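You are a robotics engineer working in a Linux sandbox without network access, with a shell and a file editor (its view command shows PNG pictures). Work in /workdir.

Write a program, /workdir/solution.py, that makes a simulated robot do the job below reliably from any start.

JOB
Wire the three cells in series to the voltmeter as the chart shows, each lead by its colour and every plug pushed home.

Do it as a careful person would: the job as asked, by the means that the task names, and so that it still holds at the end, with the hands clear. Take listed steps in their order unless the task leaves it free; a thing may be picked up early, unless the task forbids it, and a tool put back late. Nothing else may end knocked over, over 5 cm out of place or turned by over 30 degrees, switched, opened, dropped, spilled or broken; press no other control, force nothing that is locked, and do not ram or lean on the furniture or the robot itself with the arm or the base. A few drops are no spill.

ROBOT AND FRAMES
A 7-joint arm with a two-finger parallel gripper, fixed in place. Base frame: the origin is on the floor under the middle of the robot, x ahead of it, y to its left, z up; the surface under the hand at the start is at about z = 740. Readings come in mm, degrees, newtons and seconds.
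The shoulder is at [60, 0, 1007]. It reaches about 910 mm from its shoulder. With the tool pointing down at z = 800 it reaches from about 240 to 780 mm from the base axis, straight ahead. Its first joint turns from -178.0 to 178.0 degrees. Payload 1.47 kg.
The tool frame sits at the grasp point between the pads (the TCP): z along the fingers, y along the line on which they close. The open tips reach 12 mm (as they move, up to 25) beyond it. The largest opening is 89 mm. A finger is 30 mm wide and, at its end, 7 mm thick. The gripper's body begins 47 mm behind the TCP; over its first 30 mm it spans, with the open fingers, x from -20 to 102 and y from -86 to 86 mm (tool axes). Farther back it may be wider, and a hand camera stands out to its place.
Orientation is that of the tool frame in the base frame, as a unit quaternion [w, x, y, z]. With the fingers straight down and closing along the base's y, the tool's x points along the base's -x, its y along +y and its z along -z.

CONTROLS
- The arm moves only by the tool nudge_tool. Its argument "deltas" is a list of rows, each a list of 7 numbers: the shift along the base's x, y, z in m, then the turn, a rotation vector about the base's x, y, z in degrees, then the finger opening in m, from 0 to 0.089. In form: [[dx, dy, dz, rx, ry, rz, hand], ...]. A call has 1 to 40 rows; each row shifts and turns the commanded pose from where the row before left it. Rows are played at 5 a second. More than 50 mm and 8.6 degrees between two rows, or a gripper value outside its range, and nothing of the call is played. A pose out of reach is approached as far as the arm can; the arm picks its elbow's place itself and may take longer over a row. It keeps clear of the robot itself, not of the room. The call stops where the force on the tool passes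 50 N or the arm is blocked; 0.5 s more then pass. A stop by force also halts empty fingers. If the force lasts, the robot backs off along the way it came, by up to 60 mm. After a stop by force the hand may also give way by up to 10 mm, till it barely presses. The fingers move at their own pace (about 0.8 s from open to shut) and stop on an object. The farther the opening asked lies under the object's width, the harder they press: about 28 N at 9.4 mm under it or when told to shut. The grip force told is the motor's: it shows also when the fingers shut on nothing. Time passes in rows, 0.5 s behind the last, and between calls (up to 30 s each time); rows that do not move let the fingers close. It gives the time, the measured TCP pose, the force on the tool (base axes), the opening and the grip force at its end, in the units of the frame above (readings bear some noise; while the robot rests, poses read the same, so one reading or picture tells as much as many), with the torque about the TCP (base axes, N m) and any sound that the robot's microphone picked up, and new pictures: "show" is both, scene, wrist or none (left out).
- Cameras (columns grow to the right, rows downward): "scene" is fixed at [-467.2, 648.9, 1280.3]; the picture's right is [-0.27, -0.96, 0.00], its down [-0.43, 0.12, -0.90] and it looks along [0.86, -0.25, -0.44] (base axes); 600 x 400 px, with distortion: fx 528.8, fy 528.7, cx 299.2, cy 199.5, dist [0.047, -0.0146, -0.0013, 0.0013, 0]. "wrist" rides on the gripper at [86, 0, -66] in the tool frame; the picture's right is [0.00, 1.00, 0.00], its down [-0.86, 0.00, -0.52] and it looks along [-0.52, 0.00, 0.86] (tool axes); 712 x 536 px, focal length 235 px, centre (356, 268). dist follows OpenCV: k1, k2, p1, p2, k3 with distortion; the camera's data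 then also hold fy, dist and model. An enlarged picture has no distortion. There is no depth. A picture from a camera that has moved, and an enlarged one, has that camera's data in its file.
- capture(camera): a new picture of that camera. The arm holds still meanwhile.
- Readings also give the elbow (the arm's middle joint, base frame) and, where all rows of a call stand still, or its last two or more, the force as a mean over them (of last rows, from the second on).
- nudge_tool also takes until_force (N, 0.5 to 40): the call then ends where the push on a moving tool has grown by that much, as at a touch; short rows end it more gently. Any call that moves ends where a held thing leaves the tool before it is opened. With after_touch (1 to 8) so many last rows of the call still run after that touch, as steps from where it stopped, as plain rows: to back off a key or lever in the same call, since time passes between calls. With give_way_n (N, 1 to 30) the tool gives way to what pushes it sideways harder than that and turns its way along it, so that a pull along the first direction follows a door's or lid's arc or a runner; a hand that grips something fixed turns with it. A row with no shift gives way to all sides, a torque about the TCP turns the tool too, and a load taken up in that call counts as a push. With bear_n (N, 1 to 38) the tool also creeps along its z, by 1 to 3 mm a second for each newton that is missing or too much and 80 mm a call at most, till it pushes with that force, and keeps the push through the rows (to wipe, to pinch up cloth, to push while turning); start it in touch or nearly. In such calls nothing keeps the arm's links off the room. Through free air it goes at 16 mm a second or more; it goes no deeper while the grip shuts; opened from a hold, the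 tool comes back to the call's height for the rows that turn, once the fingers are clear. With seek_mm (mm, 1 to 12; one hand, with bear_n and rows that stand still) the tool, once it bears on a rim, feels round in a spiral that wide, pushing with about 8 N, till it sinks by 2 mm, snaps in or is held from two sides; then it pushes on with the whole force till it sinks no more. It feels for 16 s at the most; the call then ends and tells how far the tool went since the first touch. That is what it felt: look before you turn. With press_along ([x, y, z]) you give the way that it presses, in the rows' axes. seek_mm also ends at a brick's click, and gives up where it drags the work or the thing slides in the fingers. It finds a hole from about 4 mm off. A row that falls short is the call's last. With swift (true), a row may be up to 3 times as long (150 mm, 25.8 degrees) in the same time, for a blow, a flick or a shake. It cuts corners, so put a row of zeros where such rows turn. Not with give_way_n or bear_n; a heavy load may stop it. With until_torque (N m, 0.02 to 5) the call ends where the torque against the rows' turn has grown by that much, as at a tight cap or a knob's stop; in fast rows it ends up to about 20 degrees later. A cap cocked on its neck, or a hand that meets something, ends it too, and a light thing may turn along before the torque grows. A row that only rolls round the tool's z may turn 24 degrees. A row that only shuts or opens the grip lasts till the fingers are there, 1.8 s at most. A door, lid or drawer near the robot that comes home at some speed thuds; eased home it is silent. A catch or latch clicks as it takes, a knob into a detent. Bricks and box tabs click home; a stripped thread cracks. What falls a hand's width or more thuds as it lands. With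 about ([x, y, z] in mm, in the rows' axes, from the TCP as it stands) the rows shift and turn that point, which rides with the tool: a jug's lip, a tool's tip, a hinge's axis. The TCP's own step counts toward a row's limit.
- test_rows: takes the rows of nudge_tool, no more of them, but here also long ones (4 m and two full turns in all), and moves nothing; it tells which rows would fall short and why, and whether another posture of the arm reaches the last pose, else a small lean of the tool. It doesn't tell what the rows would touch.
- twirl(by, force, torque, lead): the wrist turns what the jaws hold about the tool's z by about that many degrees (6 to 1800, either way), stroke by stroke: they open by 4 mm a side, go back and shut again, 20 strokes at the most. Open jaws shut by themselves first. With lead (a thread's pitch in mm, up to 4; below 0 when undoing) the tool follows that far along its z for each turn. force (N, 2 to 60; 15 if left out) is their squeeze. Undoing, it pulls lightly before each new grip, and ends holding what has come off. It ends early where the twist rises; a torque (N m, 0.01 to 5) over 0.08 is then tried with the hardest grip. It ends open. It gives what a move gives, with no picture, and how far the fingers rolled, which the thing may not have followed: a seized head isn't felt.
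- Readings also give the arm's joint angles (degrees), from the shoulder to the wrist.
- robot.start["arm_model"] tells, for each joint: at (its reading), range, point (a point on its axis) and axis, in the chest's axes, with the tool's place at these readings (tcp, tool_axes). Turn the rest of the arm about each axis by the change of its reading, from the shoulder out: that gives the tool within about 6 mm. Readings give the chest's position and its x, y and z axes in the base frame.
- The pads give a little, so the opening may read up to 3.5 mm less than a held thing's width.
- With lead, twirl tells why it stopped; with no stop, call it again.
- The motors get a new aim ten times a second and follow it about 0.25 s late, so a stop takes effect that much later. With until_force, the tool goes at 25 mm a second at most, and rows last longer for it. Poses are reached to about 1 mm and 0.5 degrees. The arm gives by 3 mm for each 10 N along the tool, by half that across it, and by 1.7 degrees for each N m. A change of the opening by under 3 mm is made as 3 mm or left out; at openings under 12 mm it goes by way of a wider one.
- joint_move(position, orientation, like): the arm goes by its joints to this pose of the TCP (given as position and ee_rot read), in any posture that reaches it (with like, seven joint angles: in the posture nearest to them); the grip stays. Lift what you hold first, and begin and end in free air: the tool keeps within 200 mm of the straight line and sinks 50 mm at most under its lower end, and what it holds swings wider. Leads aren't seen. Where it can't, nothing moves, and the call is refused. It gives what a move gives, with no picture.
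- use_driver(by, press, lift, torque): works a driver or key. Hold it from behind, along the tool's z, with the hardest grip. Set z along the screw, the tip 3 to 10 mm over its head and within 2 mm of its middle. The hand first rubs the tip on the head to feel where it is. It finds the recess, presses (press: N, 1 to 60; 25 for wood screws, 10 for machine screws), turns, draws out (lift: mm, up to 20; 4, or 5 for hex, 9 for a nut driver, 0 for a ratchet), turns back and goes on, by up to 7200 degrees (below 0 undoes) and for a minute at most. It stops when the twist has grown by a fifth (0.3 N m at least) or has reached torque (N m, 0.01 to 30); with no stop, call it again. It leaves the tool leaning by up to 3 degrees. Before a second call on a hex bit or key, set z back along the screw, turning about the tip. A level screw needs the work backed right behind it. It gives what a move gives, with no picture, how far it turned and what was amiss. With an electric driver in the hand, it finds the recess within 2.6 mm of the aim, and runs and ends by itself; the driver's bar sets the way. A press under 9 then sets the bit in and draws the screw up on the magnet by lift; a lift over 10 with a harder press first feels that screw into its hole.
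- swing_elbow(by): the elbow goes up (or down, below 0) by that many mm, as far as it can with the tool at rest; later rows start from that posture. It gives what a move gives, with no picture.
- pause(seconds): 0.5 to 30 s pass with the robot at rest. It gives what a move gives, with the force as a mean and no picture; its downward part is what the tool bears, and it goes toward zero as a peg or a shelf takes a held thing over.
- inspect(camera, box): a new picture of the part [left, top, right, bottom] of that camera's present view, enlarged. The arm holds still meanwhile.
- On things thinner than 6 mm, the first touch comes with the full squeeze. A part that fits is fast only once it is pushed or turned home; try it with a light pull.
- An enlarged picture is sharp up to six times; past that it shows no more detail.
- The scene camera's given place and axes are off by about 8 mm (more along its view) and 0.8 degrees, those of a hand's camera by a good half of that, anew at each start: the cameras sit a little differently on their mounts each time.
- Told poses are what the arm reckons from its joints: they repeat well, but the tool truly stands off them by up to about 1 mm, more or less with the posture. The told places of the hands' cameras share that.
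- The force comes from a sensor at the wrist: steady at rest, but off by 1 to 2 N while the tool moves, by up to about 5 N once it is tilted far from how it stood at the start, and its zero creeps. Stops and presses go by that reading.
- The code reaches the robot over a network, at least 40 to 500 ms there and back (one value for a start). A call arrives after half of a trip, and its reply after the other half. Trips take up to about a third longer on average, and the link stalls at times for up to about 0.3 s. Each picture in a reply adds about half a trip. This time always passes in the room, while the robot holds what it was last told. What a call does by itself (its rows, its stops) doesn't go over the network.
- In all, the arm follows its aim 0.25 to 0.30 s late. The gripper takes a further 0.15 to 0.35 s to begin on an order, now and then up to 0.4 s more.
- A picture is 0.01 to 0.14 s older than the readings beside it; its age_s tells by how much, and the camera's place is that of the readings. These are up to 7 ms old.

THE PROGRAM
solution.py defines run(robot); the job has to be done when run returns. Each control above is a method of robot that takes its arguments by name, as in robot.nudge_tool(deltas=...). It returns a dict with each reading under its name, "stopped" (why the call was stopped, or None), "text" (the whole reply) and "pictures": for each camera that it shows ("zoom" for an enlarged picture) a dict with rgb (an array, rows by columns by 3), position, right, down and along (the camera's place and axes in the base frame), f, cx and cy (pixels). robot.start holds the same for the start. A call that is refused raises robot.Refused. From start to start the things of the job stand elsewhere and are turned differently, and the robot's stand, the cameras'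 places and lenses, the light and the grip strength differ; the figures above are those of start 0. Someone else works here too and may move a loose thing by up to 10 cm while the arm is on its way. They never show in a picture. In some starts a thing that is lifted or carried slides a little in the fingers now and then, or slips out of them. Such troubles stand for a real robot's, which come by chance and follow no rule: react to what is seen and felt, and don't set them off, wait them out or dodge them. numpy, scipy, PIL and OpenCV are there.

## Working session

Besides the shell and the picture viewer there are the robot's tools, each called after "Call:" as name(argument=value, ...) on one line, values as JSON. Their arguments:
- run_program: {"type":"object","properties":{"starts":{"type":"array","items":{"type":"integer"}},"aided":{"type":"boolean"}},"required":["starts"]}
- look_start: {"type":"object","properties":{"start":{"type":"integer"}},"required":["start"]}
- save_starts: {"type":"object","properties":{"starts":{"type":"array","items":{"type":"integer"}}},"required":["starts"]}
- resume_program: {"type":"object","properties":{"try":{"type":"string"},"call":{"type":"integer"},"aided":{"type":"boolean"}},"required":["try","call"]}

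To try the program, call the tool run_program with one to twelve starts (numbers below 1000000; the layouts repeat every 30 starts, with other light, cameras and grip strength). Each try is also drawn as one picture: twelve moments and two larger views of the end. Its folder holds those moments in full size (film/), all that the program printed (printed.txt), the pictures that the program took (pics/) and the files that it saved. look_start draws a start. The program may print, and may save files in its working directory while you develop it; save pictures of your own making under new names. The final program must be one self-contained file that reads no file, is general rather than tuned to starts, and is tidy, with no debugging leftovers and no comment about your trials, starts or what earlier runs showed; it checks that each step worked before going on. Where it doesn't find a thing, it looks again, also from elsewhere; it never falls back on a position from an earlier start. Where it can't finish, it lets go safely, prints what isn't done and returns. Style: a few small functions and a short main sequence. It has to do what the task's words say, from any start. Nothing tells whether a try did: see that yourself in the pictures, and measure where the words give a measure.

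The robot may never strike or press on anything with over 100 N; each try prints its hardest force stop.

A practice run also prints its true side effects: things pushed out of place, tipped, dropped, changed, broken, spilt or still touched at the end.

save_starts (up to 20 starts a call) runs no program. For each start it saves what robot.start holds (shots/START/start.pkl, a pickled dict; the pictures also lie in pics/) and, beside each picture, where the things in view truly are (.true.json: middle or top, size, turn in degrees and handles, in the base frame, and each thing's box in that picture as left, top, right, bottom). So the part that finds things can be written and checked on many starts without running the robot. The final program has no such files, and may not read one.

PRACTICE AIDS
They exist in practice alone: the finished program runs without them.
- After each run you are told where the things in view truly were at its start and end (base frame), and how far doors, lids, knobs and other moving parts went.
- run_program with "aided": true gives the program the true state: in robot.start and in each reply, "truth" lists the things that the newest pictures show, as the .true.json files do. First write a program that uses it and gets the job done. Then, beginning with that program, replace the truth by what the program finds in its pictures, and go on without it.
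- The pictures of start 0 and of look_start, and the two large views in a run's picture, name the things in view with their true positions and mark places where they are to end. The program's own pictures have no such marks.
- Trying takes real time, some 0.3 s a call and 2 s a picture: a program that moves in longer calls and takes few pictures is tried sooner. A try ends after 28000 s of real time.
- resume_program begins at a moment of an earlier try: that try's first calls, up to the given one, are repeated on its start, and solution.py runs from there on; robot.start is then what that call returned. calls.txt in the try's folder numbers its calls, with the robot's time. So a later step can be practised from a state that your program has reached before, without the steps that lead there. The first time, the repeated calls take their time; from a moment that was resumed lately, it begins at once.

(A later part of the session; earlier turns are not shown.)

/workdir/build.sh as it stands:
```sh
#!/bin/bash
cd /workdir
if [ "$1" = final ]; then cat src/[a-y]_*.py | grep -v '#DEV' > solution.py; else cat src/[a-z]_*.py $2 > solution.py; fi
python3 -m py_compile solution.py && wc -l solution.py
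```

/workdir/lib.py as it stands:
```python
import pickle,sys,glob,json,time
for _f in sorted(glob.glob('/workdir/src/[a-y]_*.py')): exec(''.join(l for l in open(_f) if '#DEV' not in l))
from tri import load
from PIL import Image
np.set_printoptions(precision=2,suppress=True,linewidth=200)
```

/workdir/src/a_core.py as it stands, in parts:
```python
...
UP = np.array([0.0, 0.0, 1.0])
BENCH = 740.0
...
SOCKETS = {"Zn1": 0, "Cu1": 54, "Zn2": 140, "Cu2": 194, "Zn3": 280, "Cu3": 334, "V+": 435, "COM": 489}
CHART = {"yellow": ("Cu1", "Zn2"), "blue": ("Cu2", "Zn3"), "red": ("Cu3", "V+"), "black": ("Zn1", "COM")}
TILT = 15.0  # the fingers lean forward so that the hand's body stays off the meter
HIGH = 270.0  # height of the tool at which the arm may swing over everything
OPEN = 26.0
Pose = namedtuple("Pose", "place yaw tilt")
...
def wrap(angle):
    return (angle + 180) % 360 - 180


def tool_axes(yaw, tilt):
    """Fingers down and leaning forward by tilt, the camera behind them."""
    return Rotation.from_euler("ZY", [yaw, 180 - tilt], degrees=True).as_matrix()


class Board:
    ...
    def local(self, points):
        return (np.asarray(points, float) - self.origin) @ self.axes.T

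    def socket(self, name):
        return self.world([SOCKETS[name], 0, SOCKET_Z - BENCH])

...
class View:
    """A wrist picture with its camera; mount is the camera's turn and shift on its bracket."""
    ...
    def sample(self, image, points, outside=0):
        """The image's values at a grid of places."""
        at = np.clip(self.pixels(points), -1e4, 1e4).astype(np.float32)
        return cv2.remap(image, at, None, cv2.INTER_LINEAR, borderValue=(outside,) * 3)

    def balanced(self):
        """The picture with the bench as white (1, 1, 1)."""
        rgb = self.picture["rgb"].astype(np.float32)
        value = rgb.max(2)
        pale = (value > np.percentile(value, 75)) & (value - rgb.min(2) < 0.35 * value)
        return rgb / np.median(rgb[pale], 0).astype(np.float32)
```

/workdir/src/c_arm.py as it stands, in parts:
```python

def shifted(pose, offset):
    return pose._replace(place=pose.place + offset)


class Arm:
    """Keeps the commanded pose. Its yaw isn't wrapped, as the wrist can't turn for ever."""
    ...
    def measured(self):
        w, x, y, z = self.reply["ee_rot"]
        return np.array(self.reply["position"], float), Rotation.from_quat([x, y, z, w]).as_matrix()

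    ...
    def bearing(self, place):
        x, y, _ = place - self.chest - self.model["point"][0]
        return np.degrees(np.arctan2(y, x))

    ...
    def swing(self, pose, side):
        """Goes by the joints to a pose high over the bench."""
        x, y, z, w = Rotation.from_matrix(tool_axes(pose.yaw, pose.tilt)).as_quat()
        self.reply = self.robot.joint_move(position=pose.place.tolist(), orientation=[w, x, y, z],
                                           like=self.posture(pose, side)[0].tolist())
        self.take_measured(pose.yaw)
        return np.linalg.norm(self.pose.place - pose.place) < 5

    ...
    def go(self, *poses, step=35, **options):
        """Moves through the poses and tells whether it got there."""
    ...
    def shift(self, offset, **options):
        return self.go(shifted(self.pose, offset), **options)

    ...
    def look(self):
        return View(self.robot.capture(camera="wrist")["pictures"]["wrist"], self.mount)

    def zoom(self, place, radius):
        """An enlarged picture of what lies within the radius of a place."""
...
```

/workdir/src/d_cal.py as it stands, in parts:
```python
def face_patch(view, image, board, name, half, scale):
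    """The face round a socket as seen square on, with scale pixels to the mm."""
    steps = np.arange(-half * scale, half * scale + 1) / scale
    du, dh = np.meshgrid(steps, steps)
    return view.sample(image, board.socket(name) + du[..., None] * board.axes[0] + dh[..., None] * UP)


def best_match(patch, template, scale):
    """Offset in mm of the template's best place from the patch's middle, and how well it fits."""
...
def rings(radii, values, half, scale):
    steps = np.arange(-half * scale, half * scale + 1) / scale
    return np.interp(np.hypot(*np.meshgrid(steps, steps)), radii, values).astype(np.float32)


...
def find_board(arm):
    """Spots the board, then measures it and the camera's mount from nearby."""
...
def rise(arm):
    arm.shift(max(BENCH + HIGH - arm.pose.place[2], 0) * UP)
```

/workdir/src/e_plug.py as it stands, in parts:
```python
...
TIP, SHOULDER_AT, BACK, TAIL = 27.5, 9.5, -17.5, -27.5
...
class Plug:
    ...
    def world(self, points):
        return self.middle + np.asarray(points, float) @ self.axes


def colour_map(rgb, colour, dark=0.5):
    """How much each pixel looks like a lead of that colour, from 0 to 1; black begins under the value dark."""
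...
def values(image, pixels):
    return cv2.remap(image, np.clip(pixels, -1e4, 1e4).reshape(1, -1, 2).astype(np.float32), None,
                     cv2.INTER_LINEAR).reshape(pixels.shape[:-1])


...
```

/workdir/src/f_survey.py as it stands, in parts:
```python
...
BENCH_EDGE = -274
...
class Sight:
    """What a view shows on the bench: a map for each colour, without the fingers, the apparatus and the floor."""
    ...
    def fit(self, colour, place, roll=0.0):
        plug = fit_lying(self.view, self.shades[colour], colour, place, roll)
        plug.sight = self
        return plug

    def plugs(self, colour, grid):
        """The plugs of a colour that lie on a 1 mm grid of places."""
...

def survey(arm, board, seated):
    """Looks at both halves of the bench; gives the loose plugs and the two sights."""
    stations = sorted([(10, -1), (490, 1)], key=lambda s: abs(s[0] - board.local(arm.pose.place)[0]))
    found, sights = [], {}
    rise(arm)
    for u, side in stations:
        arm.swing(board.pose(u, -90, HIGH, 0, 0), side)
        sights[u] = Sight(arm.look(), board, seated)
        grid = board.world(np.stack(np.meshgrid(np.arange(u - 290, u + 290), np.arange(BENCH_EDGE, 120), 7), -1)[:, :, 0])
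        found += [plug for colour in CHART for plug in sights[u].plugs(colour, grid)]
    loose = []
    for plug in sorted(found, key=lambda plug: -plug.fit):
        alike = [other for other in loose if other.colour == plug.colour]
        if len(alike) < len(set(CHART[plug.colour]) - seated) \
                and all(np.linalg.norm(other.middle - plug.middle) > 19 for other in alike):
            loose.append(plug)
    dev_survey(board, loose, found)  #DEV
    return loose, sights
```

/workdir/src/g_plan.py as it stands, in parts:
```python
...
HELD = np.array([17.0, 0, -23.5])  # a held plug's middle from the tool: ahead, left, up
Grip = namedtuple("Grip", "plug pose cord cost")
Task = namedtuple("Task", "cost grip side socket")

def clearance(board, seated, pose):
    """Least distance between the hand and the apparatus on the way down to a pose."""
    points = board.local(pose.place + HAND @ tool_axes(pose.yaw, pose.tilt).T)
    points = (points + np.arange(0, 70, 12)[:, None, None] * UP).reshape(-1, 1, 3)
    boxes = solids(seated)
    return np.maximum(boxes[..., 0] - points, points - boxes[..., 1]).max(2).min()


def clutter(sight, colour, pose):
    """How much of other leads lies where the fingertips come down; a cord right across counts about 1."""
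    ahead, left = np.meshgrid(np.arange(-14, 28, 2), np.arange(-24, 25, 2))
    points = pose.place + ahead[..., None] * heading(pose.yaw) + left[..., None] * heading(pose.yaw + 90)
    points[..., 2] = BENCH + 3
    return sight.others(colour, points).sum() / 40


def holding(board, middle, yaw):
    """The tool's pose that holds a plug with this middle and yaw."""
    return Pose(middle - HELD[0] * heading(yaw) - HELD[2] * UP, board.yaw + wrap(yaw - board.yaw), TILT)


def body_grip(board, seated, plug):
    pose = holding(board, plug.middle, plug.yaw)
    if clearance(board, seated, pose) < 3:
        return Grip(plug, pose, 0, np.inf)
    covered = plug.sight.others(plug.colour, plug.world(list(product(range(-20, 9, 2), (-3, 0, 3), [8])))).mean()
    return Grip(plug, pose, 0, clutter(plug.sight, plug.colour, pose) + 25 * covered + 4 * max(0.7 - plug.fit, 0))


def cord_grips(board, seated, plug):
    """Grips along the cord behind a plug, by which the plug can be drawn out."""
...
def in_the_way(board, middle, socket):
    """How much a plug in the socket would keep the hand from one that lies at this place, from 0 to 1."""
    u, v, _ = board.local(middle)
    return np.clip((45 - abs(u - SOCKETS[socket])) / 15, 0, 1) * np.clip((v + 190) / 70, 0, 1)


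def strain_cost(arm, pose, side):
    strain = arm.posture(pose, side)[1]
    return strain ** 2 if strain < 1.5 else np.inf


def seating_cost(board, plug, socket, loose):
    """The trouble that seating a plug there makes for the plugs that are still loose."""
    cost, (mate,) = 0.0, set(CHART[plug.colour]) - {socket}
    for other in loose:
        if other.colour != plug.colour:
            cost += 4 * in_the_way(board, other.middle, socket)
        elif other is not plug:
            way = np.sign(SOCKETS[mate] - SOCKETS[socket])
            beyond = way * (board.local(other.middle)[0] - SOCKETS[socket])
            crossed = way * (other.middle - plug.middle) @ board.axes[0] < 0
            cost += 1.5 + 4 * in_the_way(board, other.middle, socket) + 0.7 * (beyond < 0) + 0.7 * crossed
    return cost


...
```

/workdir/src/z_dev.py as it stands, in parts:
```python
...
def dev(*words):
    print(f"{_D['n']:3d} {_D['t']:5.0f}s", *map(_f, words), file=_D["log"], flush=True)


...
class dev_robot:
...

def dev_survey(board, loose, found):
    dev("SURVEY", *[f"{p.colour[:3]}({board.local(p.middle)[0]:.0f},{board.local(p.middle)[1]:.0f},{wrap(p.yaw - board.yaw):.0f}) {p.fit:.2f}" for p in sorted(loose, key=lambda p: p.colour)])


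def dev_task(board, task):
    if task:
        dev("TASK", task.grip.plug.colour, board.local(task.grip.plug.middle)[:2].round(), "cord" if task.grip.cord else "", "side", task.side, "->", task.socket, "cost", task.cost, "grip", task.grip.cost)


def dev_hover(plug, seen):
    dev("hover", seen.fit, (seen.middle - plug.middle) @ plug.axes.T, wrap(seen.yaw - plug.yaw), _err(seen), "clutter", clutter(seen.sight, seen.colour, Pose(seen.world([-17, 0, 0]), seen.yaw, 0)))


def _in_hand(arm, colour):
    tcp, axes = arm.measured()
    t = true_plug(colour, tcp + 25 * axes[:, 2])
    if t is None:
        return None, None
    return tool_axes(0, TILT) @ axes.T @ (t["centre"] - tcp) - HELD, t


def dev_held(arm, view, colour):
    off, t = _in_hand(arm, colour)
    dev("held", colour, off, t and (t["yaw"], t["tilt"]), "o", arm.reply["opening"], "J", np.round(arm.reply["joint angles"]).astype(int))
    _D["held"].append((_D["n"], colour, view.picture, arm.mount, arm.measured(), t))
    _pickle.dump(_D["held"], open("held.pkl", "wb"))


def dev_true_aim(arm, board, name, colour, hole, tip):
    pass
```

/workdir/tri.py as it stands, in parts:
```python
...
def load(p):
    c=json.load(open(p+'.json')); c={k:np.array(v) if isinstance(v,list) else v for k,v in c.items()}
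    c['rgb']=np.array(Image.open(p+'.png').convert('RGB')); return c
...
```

```bash
cd /workdir && python3 - <<'EOF'
def sub(path, old, new):
    s=open(path).read()
    assert s.count(old)==1, (path, old, s.count(old))
    open(path,'w').write(s.replace(old,new))
p='src/f_survey.py'
s=open(p).read()
s=s[:s.index('def survey(')]+'''def look_from(arm, board, u, turn=180):
    """Goes high over the bench; turned round, the camera stands straight above the row of sockets."""
    rise(arm)
    arm.swing(board.pose(u, -98, HIGH, turn, 0), 1 if turn or u > 200 else -1)


def loose_plugs(board, found, seated):
    """The best of the plugs found, each with its socket: left goes to left, so that no lead is crossed."""
    loose = []
    for colour, ends in CHART.items():
        sockets, best = [name for name in ends if name not in seated], []
        for plug in sorted(found, key=lambda plug: -plug.fit):
            if plug.colour == colour and all(np.linalg.norm(other.middle - plug.middle) > 19 for other in best):
                best.append(plug)
        for plug, name in zip(sorted(best[:len(sockets)], key=lambda plug: board.local(plug.middle)[0]), sockets):
            plug.socket = name
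            loose.append(plug)
    return loose


def survey(arm, board, seated):
    """The loose plugs and the sights of the bench: from both ends, and from more places while a plug is missing."""
    ends = sorted([0, 510], key=lambda u: abs(u - board.local(arm.pose.place)[0]))
    found, sights = [], []
    for u, turn in ((ends[0], 180), (ends[1], 180), (250, 180), (400, 0), (100, 0)):
        look_from(arm, board, u, turn)
        sights.append(Sight(arm.look(), board, seated))
        grid = np.meshgrid(np.arange(u - 300, u + 300), np.arange(BENCH_EDGE, 120), 7)
        grid = board.world(np.stack(grid, -1)[:, :, 0])
        found += [plug for colour in CHART for plug in sights[-1].plugs(colour, grid)]
        loose = loose_plugs(board, found, seated)
        if len(sights) > 1 and len(loose) + len(seated) == len(SOCKETS):
            break
    dev_survey(board, loose, found, sights)  #DEV
    return loose, sights


def see_gaps(arm, board):
    """How far the plug of the right colour in each socket stands out from home; inf where there is none."""
    gaps, names = {}, list(SOCKETS)
    across, out = np.meshgrid([-5.5, -4.5, 4.5, 5.5], np.arange(10, 55, 0.25))
    for pair in zip(names[::2], names[1::2]):
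        middle = np.mean([SOCKETS[name] for name in pair])
        look_from(arm, board, middle)
        view = arm.zoom(board.world([middle, -25, 50]), 45)
        for name in pair:
            colour = next(colour for colour in CHART if name in CHART[colour])
            points = board.world(np.stack([SOCKETS[name] + across, -out, np.full(out.shape, 52)], -1))
            filled = np.cumsum(view.sample(colour_map(view.balanced(), colour, 0.4), points).mean(1) - 0.5)
            gaps[name] = out[np.argmax(filled), 0] - (SHOULDER_AT - BACK) if filled.max() > 10 else np.inf
            dev("GAP", name, gaps[name], filled.max())  #DEV
    return gaps
'''
open(p,'w').write(s)

p='src/g_plan.py'
s=open(p).read()
s=s.replace('Task = namedtuple("Task", "cost grip side socket")','Task = namedtuple("Task", "cost grip side seat")')
s=s[:s.index('def seating_cost(')]+'''def crosses(board, plug, u, loose):
    """Whether bringing the plug to u takes it past the loose other end of its lead."""
    return any((SOCKETS[other.socket] - SOCKETS[plug.socket]) * (board.local(other.middle)[0] - u) < 0
               for other in loose if other.colour == plug.colour)


def home(board, socket):
    return holding(board, board.socket(socket) - SHOULDER_AT * board.axes[1], board.yaw)


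def tasks_for(arm, board, plug, loose, seated):
    """The ways to seat a plug, and to lay it elsewhere if it blocks a socket or is hard to take or to bring."""
    grip, others = body_grip(board, seated, plug), [other for other in loose if other is not plug]
    taking = {side: grip.cost + strain_cost(arm, grip.pose, side) for side in (-1, 1)}
    bringing = {side: strain_cost(arm, home(board, plug.socket), side) for side in (-1, 1)}
    crossing = 3 * crosses(board, plug, SOCKETS[plug.socket], loose)
    trouble = crossing + sum(4 * in_the_way(board, other.middle, plug.socket) + 1.5 * (other.colour == plug.colour)
                             for other in others)
    for side in (-1, 1):
        yield Task(taking[side] + bringing[side] + trouble, grip, side, True)
        if any(in_the_way(board, plug.middle, other.socket) > 0.3 for other in others):
            yield Task(taking[side] + 4.5, grip, side, False)
        if min(taking[-side] + bringing[-side], taking[side] + bringing[side]) > taking[side] + 2:
            yield Task(taking[side] + 4 + crossing, grip, side, False)
        for by_cord in cord_grips(board, seated, plug) if min(taking.values()) > 2 else []:
            yield Task(6 + by_cord.cost + strain_cost(arm, by_cord.pose, side), by_cord, side, False)


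def choose(arm, board, loose, seated, setbacks):
    """The easiest next task; each earlier try at the same place counts against one."""
    def cost(task):
        return task.cost + 1.5 * sum(np.linalg.norm(place - task.grip.pose.place) < 20 for place in setbacks)

    tasks = [task for plug in loose for task in tasks_for(arm, board, plug, loose, seated)]
    return min((task for task in tasks if np.isfinite(task.cost)), key=cost, default=None)


def free_spot(arm, board, task, loose, seated, sights):
    """The tool's pose that lays the held plug where it is easy to take again and in no other socket's way."""
    plug = task.grip.plug

    def lay(u, v):
        middle = board.world([u, v, 7])
        pose = holding(board, middle, arm.bearing(middle) + 8 * task.side)
        cost = max(clutter(sight, plug.colour, pose) for sight in sights) + 3 * crosses(board, plug, u, loose)
        cost += sum(2 * in_the_way(board, middle, name) for name in SOCKETS if name != plug.socket)
        cost += sum(3 * (np.linalg.norm(other.middle - middle) < 50) for other in loose if other is not plug)
        cost += np.linalg.norm(middle - plug.middle) / 500 + abs(u - SOCKETS[plug.socket]) / 250
        for name in seated & set(CHART[plug.colour]) if plug.colour != "black" else []:
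            cost += max(np.linalg.norm(middle - board.socket(name)) - 200, 0)
            cost += 3 * ((u - SOCKETS[name]) * (SOCKETS[plug.socket] - SOCKETS[name]) < 0)
        if task.grip.cord:
            pose = Pose(middle - task.grip.cord * board.axes[1] + 22 * UP, board.yaw, task.grip.pose.tilt)
            cost += max(BENCH_EDGE + 30 - (v - task.grip.cord), 0) / 20
        return cost + min(strain_cost(arm, pose, task.side), 9), pose

    return min((lay(u, v) for u in range(-80, 590, 20) for v in (-85, -125, -165)), key=lambda spot: spot[0])[1]
'''
open(p,'w').write(s)
EOF
cat > src/h_work.py <<'EOF'


HOVER = 60.0
SNAG = 10.0  # pull in N at which a carried lead counts as caught
LEVEL = tool_axes(0, TILT)  # turns the tool's frame into that of a held plug: ahead, left, up


def set_back(board, pose, v):
    """The pose moved away from the board as far as v, if it is nearer."""
    return shifted(pose, min(v - board.local(pose.place)[1], 0) * board.axes[1])


def holds_plug(arm):
    return arm.hand == 0 and 11 < arm.reply["opening"] < 21.5


def come_over(arm, board, pose, side):
    """Comes down to hover over a pose; the wrist is wound to its last degrees only down there."""
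    hover = shifted(pose, HOVER * UP)
    easy = set_back(board, hover, -70)._replace(yaw=side * max(side * pose.yaw, side * arm.bearing(pose.place) + 25))
    return arm.swing(shifted(easy, (BENCH + HIGH - easy.place[2]) * UP), side) and arm.go(easy, hover)


def aim_at(arm, board, plug, seated):
    """Looks closely at the plug under the hovering hand; gives the pose that takes it, or None."""
    for _ in range(3):
        sight = Sight(arm.zoom(plug.middle, 45), board, seated, dark=0.36)
        seen = max((sight.fit(plug.colour, plug.world([-4, 0, 0]), roll) for roll in (0, 45)), key=lambda p: p.fit)
        dev_hover(plug, seen)  #DEV
        pose = holding(board, seen.middle, seen.yaw)
        if seen.fit < 0.55 or abs(pose.yaw - arm.pose.yaw) > 40 or clearance(board, seated, pose) < 1:
            return None
        if np.linalg.norm(seen.middle - plug.middle) < 8 and abs(wrap(seen.yaw - plug.yaw)) < 12:
            return shifted(pose, 2.5 * UP * (clutter(sight, plug.colour, pose) > 0.3))
        arm.go(shifted(pose, HOVER * UP))
        plug = seen
    return None


def close_on(arm, pose):
    """Comes down to the pose and shuts the fingers, unless they meet something on the way."""
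    arm.go(shifted(pose, 30 * UP), step=15, until_force=5)
    arm.go(pose, step=4, until_force=3)
    if np.linalg.norm(arm.pose.place - pose.place) < 6:
        arm.grip(0)
    dev("grip", arm.reply["opening"], arm.reply["wrist_force"], arm.measured()[0] - pose.place)  #DEV


def pick(arm, board, task, seated):
    """Takes hold of the plug or its cord and lifts it."""
    grip = task.grip
    if not come_over(arm, board, grip.pose, task.side):
        return False
    pose = grip.pose if grip.cord else aim_at(arm, board, grip.plug, seated)
    if pose is None:
        return False
    close_on(arm, pose)
    if not (arm.reply["opening"] < 6 if grip.cord else holds_plug(arm)):
        return False
    lifted = shifted(arm.pose, (15 if grip.cord else HOVER) * UP)
    return arm.go(lifted, set_back(board, lifted, -75), step=12, until_force=SNAG)


def lay_down(arm, board, pose):
    """Brings what is held to the pose, coming from the board's side so that a trailing plug points there."""
    dev("LAY", board.local(pose.place), pose.yaw - board.yaw)  #DEV
    height = max(arm.pose.place[2] - pose.place[2], 15)
    if arm.go(shifted(pose, height * UP + 25 * board.axes[1]), step=12, until_force=SNAG):
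        arm.go(shifted(pose, 10 * UP), pose, step=8, until_force=4)


def let_go(arm):
    """Opens the fingers, near the bench if they hold a plug, and lifts them clear."""
    if holds_plug(arm) and arm.pose.place[2] > BENCH + 38:
        arm.shift((BENCH + 31 - arm.pose.place[2]) * UP, step=8, until_force=3)
    if arm.hand != OPEN:
        arm.grip(OPEN)
    arm.shift(45 * UP, step=15)


def see_held(arm, colour, reach):
    """The tip in the tool frame and the pitch of the held plug, which stands out by reach; None if it sits badly."""
    tcp, axes = arm.measured()
    frame, tip = LEVEL @ axes.T, HELD + [TIP + reach, 0, 0]
    view = arm.zoom(tcp + (HELD + [8, 0, 0]) @ frame, 30)
    ray = tcp + tip @ frame - view.eye
    upward = np.cross(ray / np.linalg.norm(ray), frame[1])
    left, up = np.meshgrid(np.arange(-5, 5.1, 0.2), np.arange(-14, 16, 0.1))
    points = tcp + tip @ frame + left[..., None] * frame[1] + up[..., None] * upward
    rgb, sides, middle = view.balanced(), abs(left[0]) > 3, abs(left[0]) < 2.1
    filled = np.cumsum(view.sample(colour_map(rgb, colour, 0.4), points)[:, sides].mean(1) - 0.5)
    edge = np.argmax(filled)
    beyond = view.sample(rgb, points)[edge + 3:edge + 70]
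    behind = beyond[:, sides].mean(1, keepdims=True)
    contrast = np.abs(beyond[:, middle] - behind).max(2).mean(1) / behind.mean((1, 2))
    pin = 0.1 * (3 + np.argmax(np.cumsum(np.minimum(contrast, 0.12) - 0.06))) if len(beyond) else 0
    on_edge = arm.reply["opening"] > 17
    dev_held(arm, view, colour, up[edge, 0], pin, filled[edge], reach)  #DEV
    if filled[edge] < 8 or edge > 230 or not (on_edge or 0.6 < pin < 5):
        return None
    pin = 4.2 if on_edge else pin
    tip[2] += (up[edge, 0] + pin - 1.4) / (upward @ frame[2])
    return tip @ LEVEL, 0.0 if on_edge or abs(pin - 3.2) < 0.6 else 4 * (pin - 3.2)


def see_hole(arm, board, name):
    """The socket's hole as the camera sees it from just before it, or None."""
    view = arm.zoom(board.socket(name), 25)
    pale = view.picture["rgb"].min(2).astype(np.float32)
    template = rings([2.2, 2.6, 3.1, 3.5], [0, 1, 1, 0.45], 4, 8)
    (du, dh), fit = best_match(face_patch(view, pale, board, name, 10, 8), template, 8)
    dev("hole", name, du, dh, fit)  #DEV
    return board.socket(name) + du * board.axes[0] + dh * UP if fit > 0.45 else None


def push_home(arm, board):
    """Pushes the held plug in, harder if need be, and tells whether it snapped home."""
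    for force in (22, 32):
        arm.shift(30 * board.axes[1], step=2, until_force=force)
        dev("push", force, board.local(arm.measured()[0]), arm.reply["wrist_force"] @ board.axes.T, "snap" in arm.reply["text"])  #DEV
        if "snap" in arm.reply["text"]:
            return True
    return False


def seat(arm, board, plug):
    """Pushes the held plug home in its socket and lets go of it; else keeps it in front of the socket."""
    inward, reach = board.axes[1], 0.0

    def to_go(hole):
        tcp, axes = arm.measured()
        return hole - tcp - axes @ tip

    for higher in (0, 0, 2, -2):
        there = arm.go(board.pose(SOCKETS[plug.socket], -135, 92, 0, -5), step=12, until_force=SNAG)
        held = there and holds_plug(arm) and see_held(arm, plug.colour, reach)
        if not held:
            return False
        tip, tilt = held[0], TILT - min(held[1], 4)
        ready = Pose(board.socket(plug.socket) - 18 * inward - tool_axes(board.yaw, tilt) @ tip, board.yaw, tilt)
        if not arm.go(ready, step=12, until_force=SNAG):
            return False
        hole = see_hole(arm, board, plug.socket)
        if hole is None:
            continue
        arm.shift(to_go(hole) - 6 * inward + higher * UP, step=5, until_force=5)
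        dev("aim", to_go(hole) @ board.axes.T)  #DEV
        arm.shift((to_go(hole) @ inward + 12) * inward, step=2, until_force=7)
        depth = -to_go(hole) @ inward
        dev("poke", to_go(hole) @ board.axes.T, arm.reply["wrist_force"] @ board.axes.T)  #DEV
        if depth > 4.5 and holds_plug(arm) and ("snap" in arm.reply["text"] or push_home(arm, board)):
            arm.grip(OPEN)
            return True
        if depth < 4.5:
            reach = np.clip(reach - depth + 0.6, -6, 10)
        arm.shift((to_go(hole) @ inward - 12) * inward, step=4)
    return False


def work(arm, board, seated, setbacks):
    """Seats one more plug, or lays one where it can be seated from."""
    loose, sights = survey(arm, board, seated)
    task = choose(arm, board, loose, seated, setbacks)
    dev_task(board, task)  #DEV
    if task is None:
        return
    setbacks.append(task.grip.pose.place)
    if pick(arm, board, task, seated):
        if task.seat and seat(arm, board, task.grip.plug):
            seated.add(task.grip.plug.socket)
        elif task.grip.cord or holds_plug(arm):
            lay_down(arm, board, free_spot(arm, board, task, loose, seated, sights))
    let_go(arm)


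def run(robot):
    robot = dev_robot(robot)  #DEV
    arm = Arm(robot)
    board = find_board(arm)
    seated, setbacks = set(), []
    for _ in range(14):
        work(arm, board, seated, setbacks)
        if len(seated) == len(SOCKETS):
            break
    gaps = see_gaps(arm, board)
    print("seated", len(seated), "rounds", len(setbacks), *(f"{gap:.1f}" for gap in gaps.values()))
EOF
python3 - <<'EOF'
def sub(path, old, new):
    s=open(path).read()
    assert s.count(old)==1, (path, old, s.count(old))
    open(path,'w').write(s.replace(old,new))
p='/workdir/src/z_dev.py'
sub(p,'def dev_survey(board, loose, found):\n    dev("SURVEY",','def dev_survey(board, loose, found, sights):\n    dev("SURVEY", len(sights), len(found),')
sub(p,'"->", task.socket,','"->", task.grip.plug.socket if task.seat else "LAY",')
sub(p,'dev("hover", seen.fit,','dev("hover", seen.fit, "roll", seen.roll,')
sub(p,'''def dev_held(arm, view, colour):
    off, t = _in_hand(arm, colour)
    dev("held", colour, off,''','''def dev_held(arm, view, colour, edge, pin, fill, reach):
    off, t = _in_hand(arm, colour)
    dev("held", colour, f"edge {edge:.1f} pin {pin:.1f} fill {fill:.0f} reach {reach:.1f} z {(edge+pin-1.4)/0.917:.1f} true", off,''')
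s=open(p).read(); s=s[:s.index('def dev_true_aim')].rstrip()+'\n'; open(p,'w').write(s)
p='/workdir/src/c_arm.py'
sub(p,'''def shifted''','''def shifted''')
p='/workdir/src/d_cal.py'
sub(p,'''    arm.shift(max(BENCH + HIGH - arm.pose.place[2], 0) * UP)''','''    if arm.pose.place[2] < BENCH + HIGH - 10:
        arm.shift((BENCH + HIGH - arm.pose.place[2]) * UP)''')
EOF
./build.sh dev
cat > t_held2.py <<'EOF'
from lib import *
class A: pass
def dev_held(*a): pass
for r in sys.argv[1:]:
    for n,c,p,m,(tcp,ax),t in pickle.load(open(f'runs/{r}/held.pkl','rb')):
        a=A(); a.measured=lambda:(tcp,ax); a.zoom=lambda *k:View(p,m); a.reply={'opening':14}
        h=see_held(a,c,0)
        off=tool_axes(0,TILT)@ax.T@(t['centre']-tcp)-HELD; pitch=t['tilt']-70
        print(r[-1],n,c,h and (round((LEVEL@h[0]-HELD)[2],1),round(h[1],1)),'true z',round(off[2]+TIP*np.radians(pitch),1),pitch, 'along',off[0].round(1))
EOF
python3 t_held2.py 012_start0 012_start1 | awk 'NR%3==0'
```

```text
928 solution.py
0 71 red (np.float64(-2.0), 0.0) true z -1.4 0 along -0.1
0 137 blue (np.float64(-2.0), 0.0) true z -1.5 1 along -0.6
0 175 blue (np.float64(-6.2), np.float64(-2.8)) true z -6.0 -4 along -0.5
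0 216 yellow (np.float64(-3.7), np.float64(-2.4)) true z -4.7 -3 along 0.9
1 27 black (np.float64(1.2), 0.0) true z 0.5 0 along 0.9
1 65 red (np.float64(-4.8), np.float64(-4.4)) true z -5.2 -4 along 0.9
1 120 blue (np.float64(-1.5), 0.0) true z -1.9 0 along 0.7
1 208 yellow (np.float64(-3.6), 0.0) true z -4.3 -2 along 0.6
1 249 red (np.float64(-2.0), 0.0) true z -1.8 0 along 0.6
1 290 blue (np.float64(1.0), 0.0) true z 1.7 3 along 0.9
1 345 yellow (np.float64(-2.4), 0.0) true z -2.6 0 along 0.7
1 399 yellow (np.float64(-2.0), 0.0) true z -2.6 0 along 0.9
```

Call:
run_program(starts=[0,1,3,4,8,14], aided=true)

```text
start 0: the program ran to its end; ended at 419 s after 201 calls; force stops 0; side effects: none; picture: runs/013_start0/film.png
truly, at the start (base frame, mm): yellow test lead middle [314.0, 209.0, 743.0]; yellow banana plug middle [346.0, 304.0, 747.0], turned -55.0 degrees; yellow banana plug middle [414.0, 205.0, 747.0], turned -55.0 degrees; blue test lead middle [273.0, 392.0, 743.0]; blue banana plug middle [245.0, 488.0, 747.0], turned -20.0 degrees; blue banana plug middle [357.0, 446.0, 747.0], turned -20.0 degrees; red test lead middle [381.0, 344.0, 743.0]; red banana plug middle [414.0, 438.0, 747.0], turned -56.0 degrees; red banana plug middle [482.0, 339.0, 747.0], turned -56.0 degrees; black test lead middle [300.0, 319.0, 742.0]; black banana plug middle [188.0, 657.0, 747.0], turned -50.0 degrees; black banana plug middle [616.0, 154.0, 747.0], turned -50.0 degrees
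truly, at the end (base frame, mm): yellow test lead middle [246.0, 516.0, 774.0]; yellow banana plug middle [274.0, 603.0, 786.0], turned -45.0 degrees; yellow banana plug middle [335.0, 543.0, 786.0], turned -45.0 degrees; blue test lead middle [346.0, 416.0, 773.0]; blue banana plug middle [373.0, 504.0, 786.0], turned -45.0 degrees; blue banana plug middle [434.0, 444.0, 786.0], turned -45.0 degrees; red test lead middle [451.0, 313.0, 772.0]; red banana plug middle [472.0, 406.0, 786.0], turned -45.0 degrees; red banana plug middle [543.0, 334.0, 786.0], turned -45.0 degrees; black test lead middle [301.0, 335.0, 751.0]; black banana plug middle [236.0, 642.0, 786.0], turned -45.0 degrees; black banana plug middle [582.0, 296.0, 786.0], turned -45.0 degrees
seated 8 rounds 8 inf -1.5 -1.0 -1.5 -1.0 -1.5 -0.8 inf

start 1: the program ran to its end; ended at 512 s after 247 calls; force stops 0; side effects: none; picture: runs/013_start1/film.png
truly, at the start (base frame, mm): yellow test lead middle [453.0, 289.0, 744.0]; yellow banana plug middle [472.0, 388.0, 747.0], turned -46.0 degrees; yellow banana plug middle [552.0, 301.0, 747.0], turned -47.0 degrees; blue test lead middle [228.0, 487.0, 743.0]; blue banana plug middle [273.0, 575.0, 747.0], turned -65.0 degrees; blue banana plug middle [328.0, 470.0, 747.0], turned -64.0 degrees; red test lead middle [485.0, 274.0, 743.0]; red banana plug middle [503.0, 373.0, 747.0], turned -47.0 degrees; red banana plug middle [585.0, 286.0, 747.0], turned -46.0 degrees; black test lead middle [398.0, 297.0, 742.0]; black banana plug middle [253.0, 615.0, 747.0], turned -44.0 degrees; black banana plug middle [730.0, 161.0, 747.0], turned -46.0 degrees
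truly, at the end (base frame, mm): yellow test lead middle [394.0, 469.0, 771.0]; yellow banana plug middle [380.0, 568.0, 786.0], turned -45.0 degrees; yellow banana plug middle [441.0, 507.0, 786.0], turned -45.0 degrees; blue test lead middle [441.0, 416.0, 773.0]; blue banana plug middle [479.0, 469.0, 786.0], turned -45.0 degrees; blue banana plug middle [540.0, 408.0, 786.0], turned -45.0 degrees; red test lead middle [557.0, 285.0, 762.0]; red banana plug middle [578.0, 370.0, 786.0], turned -45.0 degrees; red banana plug middle [649.0, 299.0, 786.0], turned -45.0 degrees; black test lead middle [393.0, 301.0, 751.0]; black banana plug middle [342.0, 606.0, 786.0], turned -45.0 degrees; black banana plug middle [688.0, 261.0, 786.0], turned -45.0 degrees; wiring chart middle [719.0, 570.0, 873.0], turned -42.0 degrees
seated 8 rounds 10 inf 1.5 1.2 1.0 0.5 0.8 0.2 inf

start 3: the program ran to its end; ended at 592 s after 269 calls; force stops 1, the hardest at 76 N; side effects: none; picture: runs/013_start3/film.png
truly, at the start (base frame, mm): yellow test lead middle [524.0, 95.0, 743.0]; yellow banana plug middle [488.0, 189.0, 747.0], turned -16.0 degrees; yellow banana plug middle [604.0, 157.0, 747.0], turned -16.0 degrees; blue test lead middle [286.0, 275.0, 744.0]; blue banana plug middle [286.0, 375.0, 747.0], turned -37.0 degrees; blue banana plug middle [382.0, 303.0, 747.0], turned -37.0 degrees; red test lead middle [369.0, 282.0, 743.0]; red banana plug middle [424.0, 367.0, 747.0], turned -69.0 degrees; red banana plug middle [466.0, 254.0, 747.0], turned -70.0 degrees; black test lead middle [433.0, 328.0, 742.0]; black banana plug middle [244.0, 631.0, 747.0], turned -36.0 degrees
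truly, at the end (base frame, mm): yellow test lead middle [317.0, 445.0, 773.0]; yellow banana plug middle [345.0, 533.0, 786.0], turned -45.0 degrees; yellow banana plug middle [406.0, 472.0, 786.0], turned -45.0 degrees; blue test lead middle [412.0, 326.0, 760.0]; blue banana plug middle [443.0, 433.0, 786.0], turned -44.0 degrees; blue banana plug middle [477.0, 347.0, 747.0], turned -40.0 degrees; red test lead middle [522.0, 241.0, 772.0]; red banana plug middle [543.0, 335.0, 786.0], turned -45.0 degrees; red banana plug middle [614.0, 263.0, 786.0], turned -45.0 degrees; black test lead middle [404.0, 306.0, 751.0]; black banana plug middle [306.0, 571.0, 786.0], turned -45.0 degrees; black banana plug middle [652.0, 225.0, 786.0], turned -45.0 degrees
seated 8 rounds 13 0.0 0.0 0.2 0.8 inf 0.0 0.2 -0.2

start 4: the program ran to its end; ended at 513 s after 222 calls; force stops 2, the hardest at 86 N; side effects: none; picture: runs/013_start4/film.png
truly, at the start (base frame, mm): yellow test lead middle [454.0, 168.0, 743.0]; yellow banana plug middle [465.0, 268.0, 747.0], turned -43.0 degrees; yellow banana plug middle [553.0, 186.0, 747.0], turned -43.0 degrees; blue test lead middle [313.0, 347.0, 743.0]; blue banana plug middle [328.0, 446.0, 747.0], turned -45.0 degrees; blue banana plug middle [413.0, 361.0, 747.0], turned -46.0 degrees; red test lead middle [448.0, 339.0, 743.0]; red banana plug middle [456.0, 432.0, 747.0], turned -37.0 degrees; red banana plug middle [552.0, 360.0, 747.0], turned -37.0 degrees; black test lead middle [471.0, 227.0, 742.0]; black banana plug middle [274.0, 523.0, 747.0], turned -31.0 degrees; black banana plug middle [822.0, 154.0, 747.0], turned -34.0 degrees
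truly, at the end (base frame, mm): yellow test lead middle [352.0, 480.0, 773.0]; yellow banana plug middle [441.0, 507.0, 786.0], turned -45.0 degrees; blue test lead middle [463.0, 368.0, 801.0]; blue banana plug middle [478.0, 468.0, 786.0], turned -45.0 degrees; blue banana plug middle [538.0, 407.0, 786.0], turned -45.0 degrees; red test lead middle [551.0, 287.0, 770.0]; red banana plug middle [578.0, 370.0, 786.0], turned -45.0 degrees; red banana plug middle [649.0, 299.0, 786.0], turned -45.0 degrees; black test lead middle [444.0, 281.0, 751.0]; black banana plug middle [688.0, 260.0, 786.0], turned -45.0 degrees; wiring chart middle [703.0, 600.0, 873.0], turned -47.0 degrees
seated 8 rounds 9 0.5 0.8 0.8 2.0 2.5 0.2 0.2 inf

start 8: the program ran to its end; ended at 575 s after 260 calls; force stops 0; side effects: none; picture: runs/013_start8/film.png
truly, at the start (base frame, mm): yellow test lead middle [510.0, 69.0, 743.0]; yellow banana plug middle [479.0, 165.0, 747.0], turned -18.0 degrees; yellow banana plug middle [593.0, 127.0, 747.0], turned -18.0 degrees; blue test lead middle [192.0, 334.0, 743.0]; blue banana plug middle [230.0, 427.0, 747.0], turned -58.0 degrees; blue banana plug middle [293.0, 325.0, 747.0], turned -58.0 degrees; red test lead middle [275.0, 312.0, 743.0]; red banana plug middle [340.0, 388.0, 747.0], turned -77.0 degrees; red banana plug middle [367.0, 271.0, 747.0], turned -77.0 degrees; black test lead middle [492.0, 229.0, 743.0]; black banana plug middle [281.0, 490.0, 747.0], turned -41.0 degrees; black banana plug middle [780.0, 59.0, 747.0], turned -41.0 degrees
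truly, at the end (base frame, mm): yellow test lead middle [319.0, 375.0, 766.0]; yellow banana plug middle [345.0, 462.0, 786.0], turned -45.0 degrees; yellow banana plug middle [405.0, 401.0, 786.0], turned -45.0 degrees; blue test lead middle [437.0, 267.0, 767.0]; blue banana plug middle [444.0, 363.0, 786.0], turned -45.0 degrees; blue banana plug middle [505.0, 302.0, 786.0], turned -45.0 degrees; red test lead middle [517.0, 192.0, 763.0]; red banana plug middle [543.0, 264.0, 786.0], turned -45.0 degrees; red banana plug middle [614.0, 193.0, 786.0], turned -45.0 degrees; black test lead middle [432.0, 262.0, 757.0]; black banana plug middle [307.0, 500.0, 786.0], turned -45.0 degrees; black banana plug middle [652.0, 154.0, 786.0], turned -45.0 degrees; wiring chart middle [656.0, 476.0, 873.0], turned -44.0 degrees
seated 8 rounds 12 1.5 1.8 1.2 1.2 1.0 0.8 0.5 inf

start 14: the program ran to its end; ended at 588 s after 296 calls; force stops 0; side effects: none; picture: runs/013_start14/film.png
truly, at the start (base frame, mm): yellow test lead middle [472.0, 275.0, 744.0]; yellow banana plug middle [453.0, 374.0, 747.0], turned -26.0 degrees; yellow banana plug middle [561.0, 321.0, 747.0], turned -26.0 degrees; blue test lead middle [237.0, 457.0, 743.0]; blue banana plug middle [261.0, 555.0, 747.0], turned -50.0 degrees; blue banana plug middle [338.0, 463.0, 747.0], turned -50.0 degrees; red test lead middle [429.0, 360.0, 743.0]; red banana plug middle [442.0, 460.0, 747.0], turned -44.0 degrees; red banana plug middle [528.0, 376.0, 747.0], turned -44.0 degrees; black test lead middle [421.0, 369.0, 744.0]; black banana plug middle [339.0, 714.0, 747.0], turned -48.0 degrees; black banana plug middle [782.0, 225.0, 747.0], turned -48.0 degrees
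truly, at the end (base frame, mm): yellow test lead middle [331.0, 446.0, 761.0]; yellow banana plug middle [300.0, 512.0, 747.0], turned -48.0 degrees; yellow banana plug middle [441.0, 507.0, 786.0], turned -45.0 degrees; blue test lead middle [451.0, 382.0, 774.0]; blue banana plug middle [479.0, 469.0, 786.0], turned -45.0 degrees; blue banana plug middle [540.0, 408.0, 786.0], turned -45.0 degrees; red test lead middle [544.0, 245.0, 758.0]; red banana plug middle [529.0, 316.0, 747.0], turned -48.0 degrees; red banana plug middle [649.0, 299.0, 786.0], turned -45.0 degrees; black test lead middle [419.0, 362.0, 742.0]; black banana plug middle [338.0, 712.0, 747.0], turned -41.0 degrees; black banana plug middle [782.0, 225.0, 747.0], turned -48.0 degrees; wiring chart middle [642.0, 631.0, 873.0], turned -41.0 degrees
seated 4 rounds 14 inf inf inf 1.5 inf inf inf inf
```

```bash
cd /workdir && cat > lg.sh <<'EOF'
#!/bin/bash
# compact log view: lg.sh run_start [from] [to]
awk -v a=${2:-0} -v b=${3:-99999} '$1>=a && $1<=b' runs/$1/log.txt | grep -v "HEARD \['heard: snap'\]" | sed -e 's/the force on the tool changed by as much as was asked; the commanded po[a-z]*/TOUCH/' -e 's/stopped in row/row/' -e 's/  */ /g' -e 's/\[ /[/g' | cut -c1-${W:-210}
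EOF
chmod +x lg.sh; for s in 3 4; do echo == $s; ./lg.sh 013_start$s | grep -E "SURVEY|TASK|SHORT|LAY|REFUSED|HEARD|move" | grep -v TOUCH; done
```

```text
== 3
 18 27s SURVEY 2 25 bla(-87,-11,8) 0.74 bla(565,90,7) 0.52 blu(123,-164,8) 0.74 blu(242,-146,8) 0.74 red(226,-71,-24) 0.77 red(335,-122,-25) 0.73 yel(397,-152,31) 0.73 yel(502,-93,30) 0.74
 18 27s TASK black [-87. -11.] side -1 -> Zn1 cost 1.57 grip 0.04
 39 76s SURVEY 2 19 bla(565,87,7) 0.59 blu(123,-164,8) 0.73 blu(242,-146,8) 0.74 red(226,-71,-24) 0.77 red(335,-121,-24) 0.75 yel(398,-151,31) 0.74 yel(502,-92,30) 0.75
 39 76s TASK blue [242. -146.] side 1 -> Zn3 cost 1.99 grip 0.04
 60 122s SURVEY 2 18 bla(565,88,7) 0.51 blu(123,-162,52) 0.73 red(226,-71,-24) 0.76 red(335,-122,-24) 0.75 yel(397,-152,31) 0.73 yel(502,-92,30) 0.75
 60 122s TASK red [335. -122.] side 1 -> V+ cost 3.64 grip 0.00
 81 170s SURVEY 2 11 bla(566,86,6) 0.57 blu(125,-162,57) 0.73 red(261,-94,34) 0.71 yel(397,-151,31) 0.74 yel(502,-92,30) 0.75
 81 170s TASK blue [125. -162.] side 1 -> Cu2 cost 1.29 grip 0.31
102 213s SURVEY 2 9 bla(565,86,7) 0.59 red(260,-94,46) 0.72 yel(398,-152,31) 0.73 yel(502,-93,30) 0.74
102 213s TASK red [260. -94.] side 1 -> Cu3 cost 1.45 grip 1.24
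115 245s SURVEY 2 9 bla(565,90,7) 0.52 red(261,-86,44) 0.75 yel(397,-152,31) 0.74 yel(502,-92,30) 0.74
115 245s TASK red [261. -86.] side 1 -> Cu3 cost 0.83 grip 0.63
130 277s SURVEY 2 12 bla(565,86,9) 0.55 red(273,-71,34) 0.74 yel(397,-152,30) 0.72 yel(502,-92,30) 0.75
130 277s TASK red [273. -71.] side 1 -> Cu3 cost 0.19 grip 0.03
138 296s LAY [338. -181.9 30.5] -6.77
143 306s move row 4: the force on the tool passed its limit at 76 N (the readings are from af left [-0.4 -11.1 123.8] F [1.6, -0.6, 1.2] J [53 6 -17 127 6 40 153] o 26.00 
147 314s SURVEY 2 10 bla(565,86,7) 0.59 red(301,-98,30) 0.70 yel(397,-152,32) 0.59 yel(502,-93,30) 0.74
147 314s TASK red [301. -98.] side 1 -> Cu3 cost 1.09 grip 0.89
155 332s HEARD ['heard: pop']
155 332s LAY [377.4 -101.8 30.5] -8.76
164 354s SURVEY 2 14 bla(565,87,7) 0.61 red(380,-88,-12) 0.75 yel(397,-151,28) 0.61 yel(502,-93,30) 0.75
164 354s TASK red [380. -88.] side 1 -> Cu3 cost 0.85 grip 0.71
185 401s SURVEY 2 13 bla(565,85,11) 0.53 yel(397,-152,30) 0.73 yel(502,-92,30) 0.75
185 401s TASK yellow [397. -152.] side 1 -> Cu1 cost 3.79 grip 0.00
206 457s SURVEY 2 11 bla(565,86,8) 0.57 yel(240,-175,-92) 0.72
206 457s TASK yellow [240. -175.] side -1 -> Zn2 cost 0.24 grip 0.00
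227 503s SURVEY 2 7 bla(564,89,8) 0.51
227 503s TASK black [564. 89.] cord side 1 -> LAY cost 6.66 grip 0.66
233 520s LAY [520. -200.5 29. ] 0.00
244 545s SURVEY 3 10 bla(527,-82,4) 0.79
244 545s TASK black [527. -82.] side 1 -> COM cost 0.16 grip 0.08
== 4
 24 47s SURVEY 5 64 bla(12,-117,14) 0.76 bla(659,11,10) 0.79 blu(103,-133,0) 0.77 blu(223,-133,-1) 0.77 red(205,-53,8) 0.78 red(323,-35,8) 0.78 yel(325,-161,2) 0.73 yel(446,-157,4) 0.72
 24 47s TASK black [12. -117.] side -1 -> Zn1 cost 1.57 grip 0.01
 52 107s SURVEY 2 19 bla(659,10,9) 0.79 blu(104,-135,0) 0.67 blu(224,-134,-2) 0.74 red(205,-53,8) 0.78 red(322,-35,8) 0.76 yel(325,-163,3) 0.72 yel(445,-159,2) 0.68
 52 107s TASK black [659. 10.] side 1 -> COM cost 0.20 grip 0.00
 74 166s SURVEY 2 19 blu(104,-135,0) 0.70 blu(224,-134,-2) 0.75 red(205,-53,8) 0.78 red(322,-35,8) 0.75 yel(325,-164,3) 0.70 yel(445,-159,2) 0.71
 74 166s TASK red [322. -35.] side 1 -> V+ cost 3.52 grip 0.20
 95 217s SURVEY 2 13 blu(101,-135,27) 0.72 blu(319,-124,-37) 0.72 red(241,-76,46) 0.76 yel(327,-163,1) 0.69 yel(445,-159,3) 0.72
 95 217s TASK blue [101. -135.] side 1 -> Cu2 cost 2.60 grip 0.42
116 266s SURVEY 2 13 blu(311,-120,-17) 0.69 red(241,-76,48) 0.75 yel(327,-162,-2) 0.71 yel(444,-159,-3) 0.70
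116 266s TASK yellow [327. -162.] side -1 -> Cu1 cost 2.41 grip 0.00
137 323s SURVEY 2 13 blu(319,-113,-39) 0.71 red(241,-74,53) 0.75 yel(237,-187,-97) 0.71
137 323s TASK yellow [237. -187.] side -1 -> Zn2 cost 1.67 grip 1.45
158 371s SURVEY 2 8 blu(318,-113,-40) 0.72 red(241,-74,53) 0.75
158 371s TASK blue [318. -113.] side -1 -> Zn3 cost 3.59 grip 1.05
179 418s SURVEY 2 4 red(241,-74,53) 0.75
179 418s TASK red [241. -74.] side 1 -> Cu3 cost 0.17 grip 0.00
187 439s LAY [338.8 -142. 30.5] -4.14
192 452s move row 4: the force on the tool passed its limit at 86 N (the readings are from af left [6.9 -18.2 113.1] F [2.9, 8.0, -9.4] J [46 10 -9 121 8 36 160] o 26.20 
195 457s move SHORT left [4.9 -3.1 3.3] F [-0.2, 0.0, -0.6] J [37 15 -4 93 9 70 112] o 25.90 ['stops so far: 2, the hardest at 86 N']
197 460s SURVEY 2 2 red(338,-39,-17) 0.81
197 460s TASK red [338. -39.] side 1 -> Cu3 cost 1.18 grip 0.40
```

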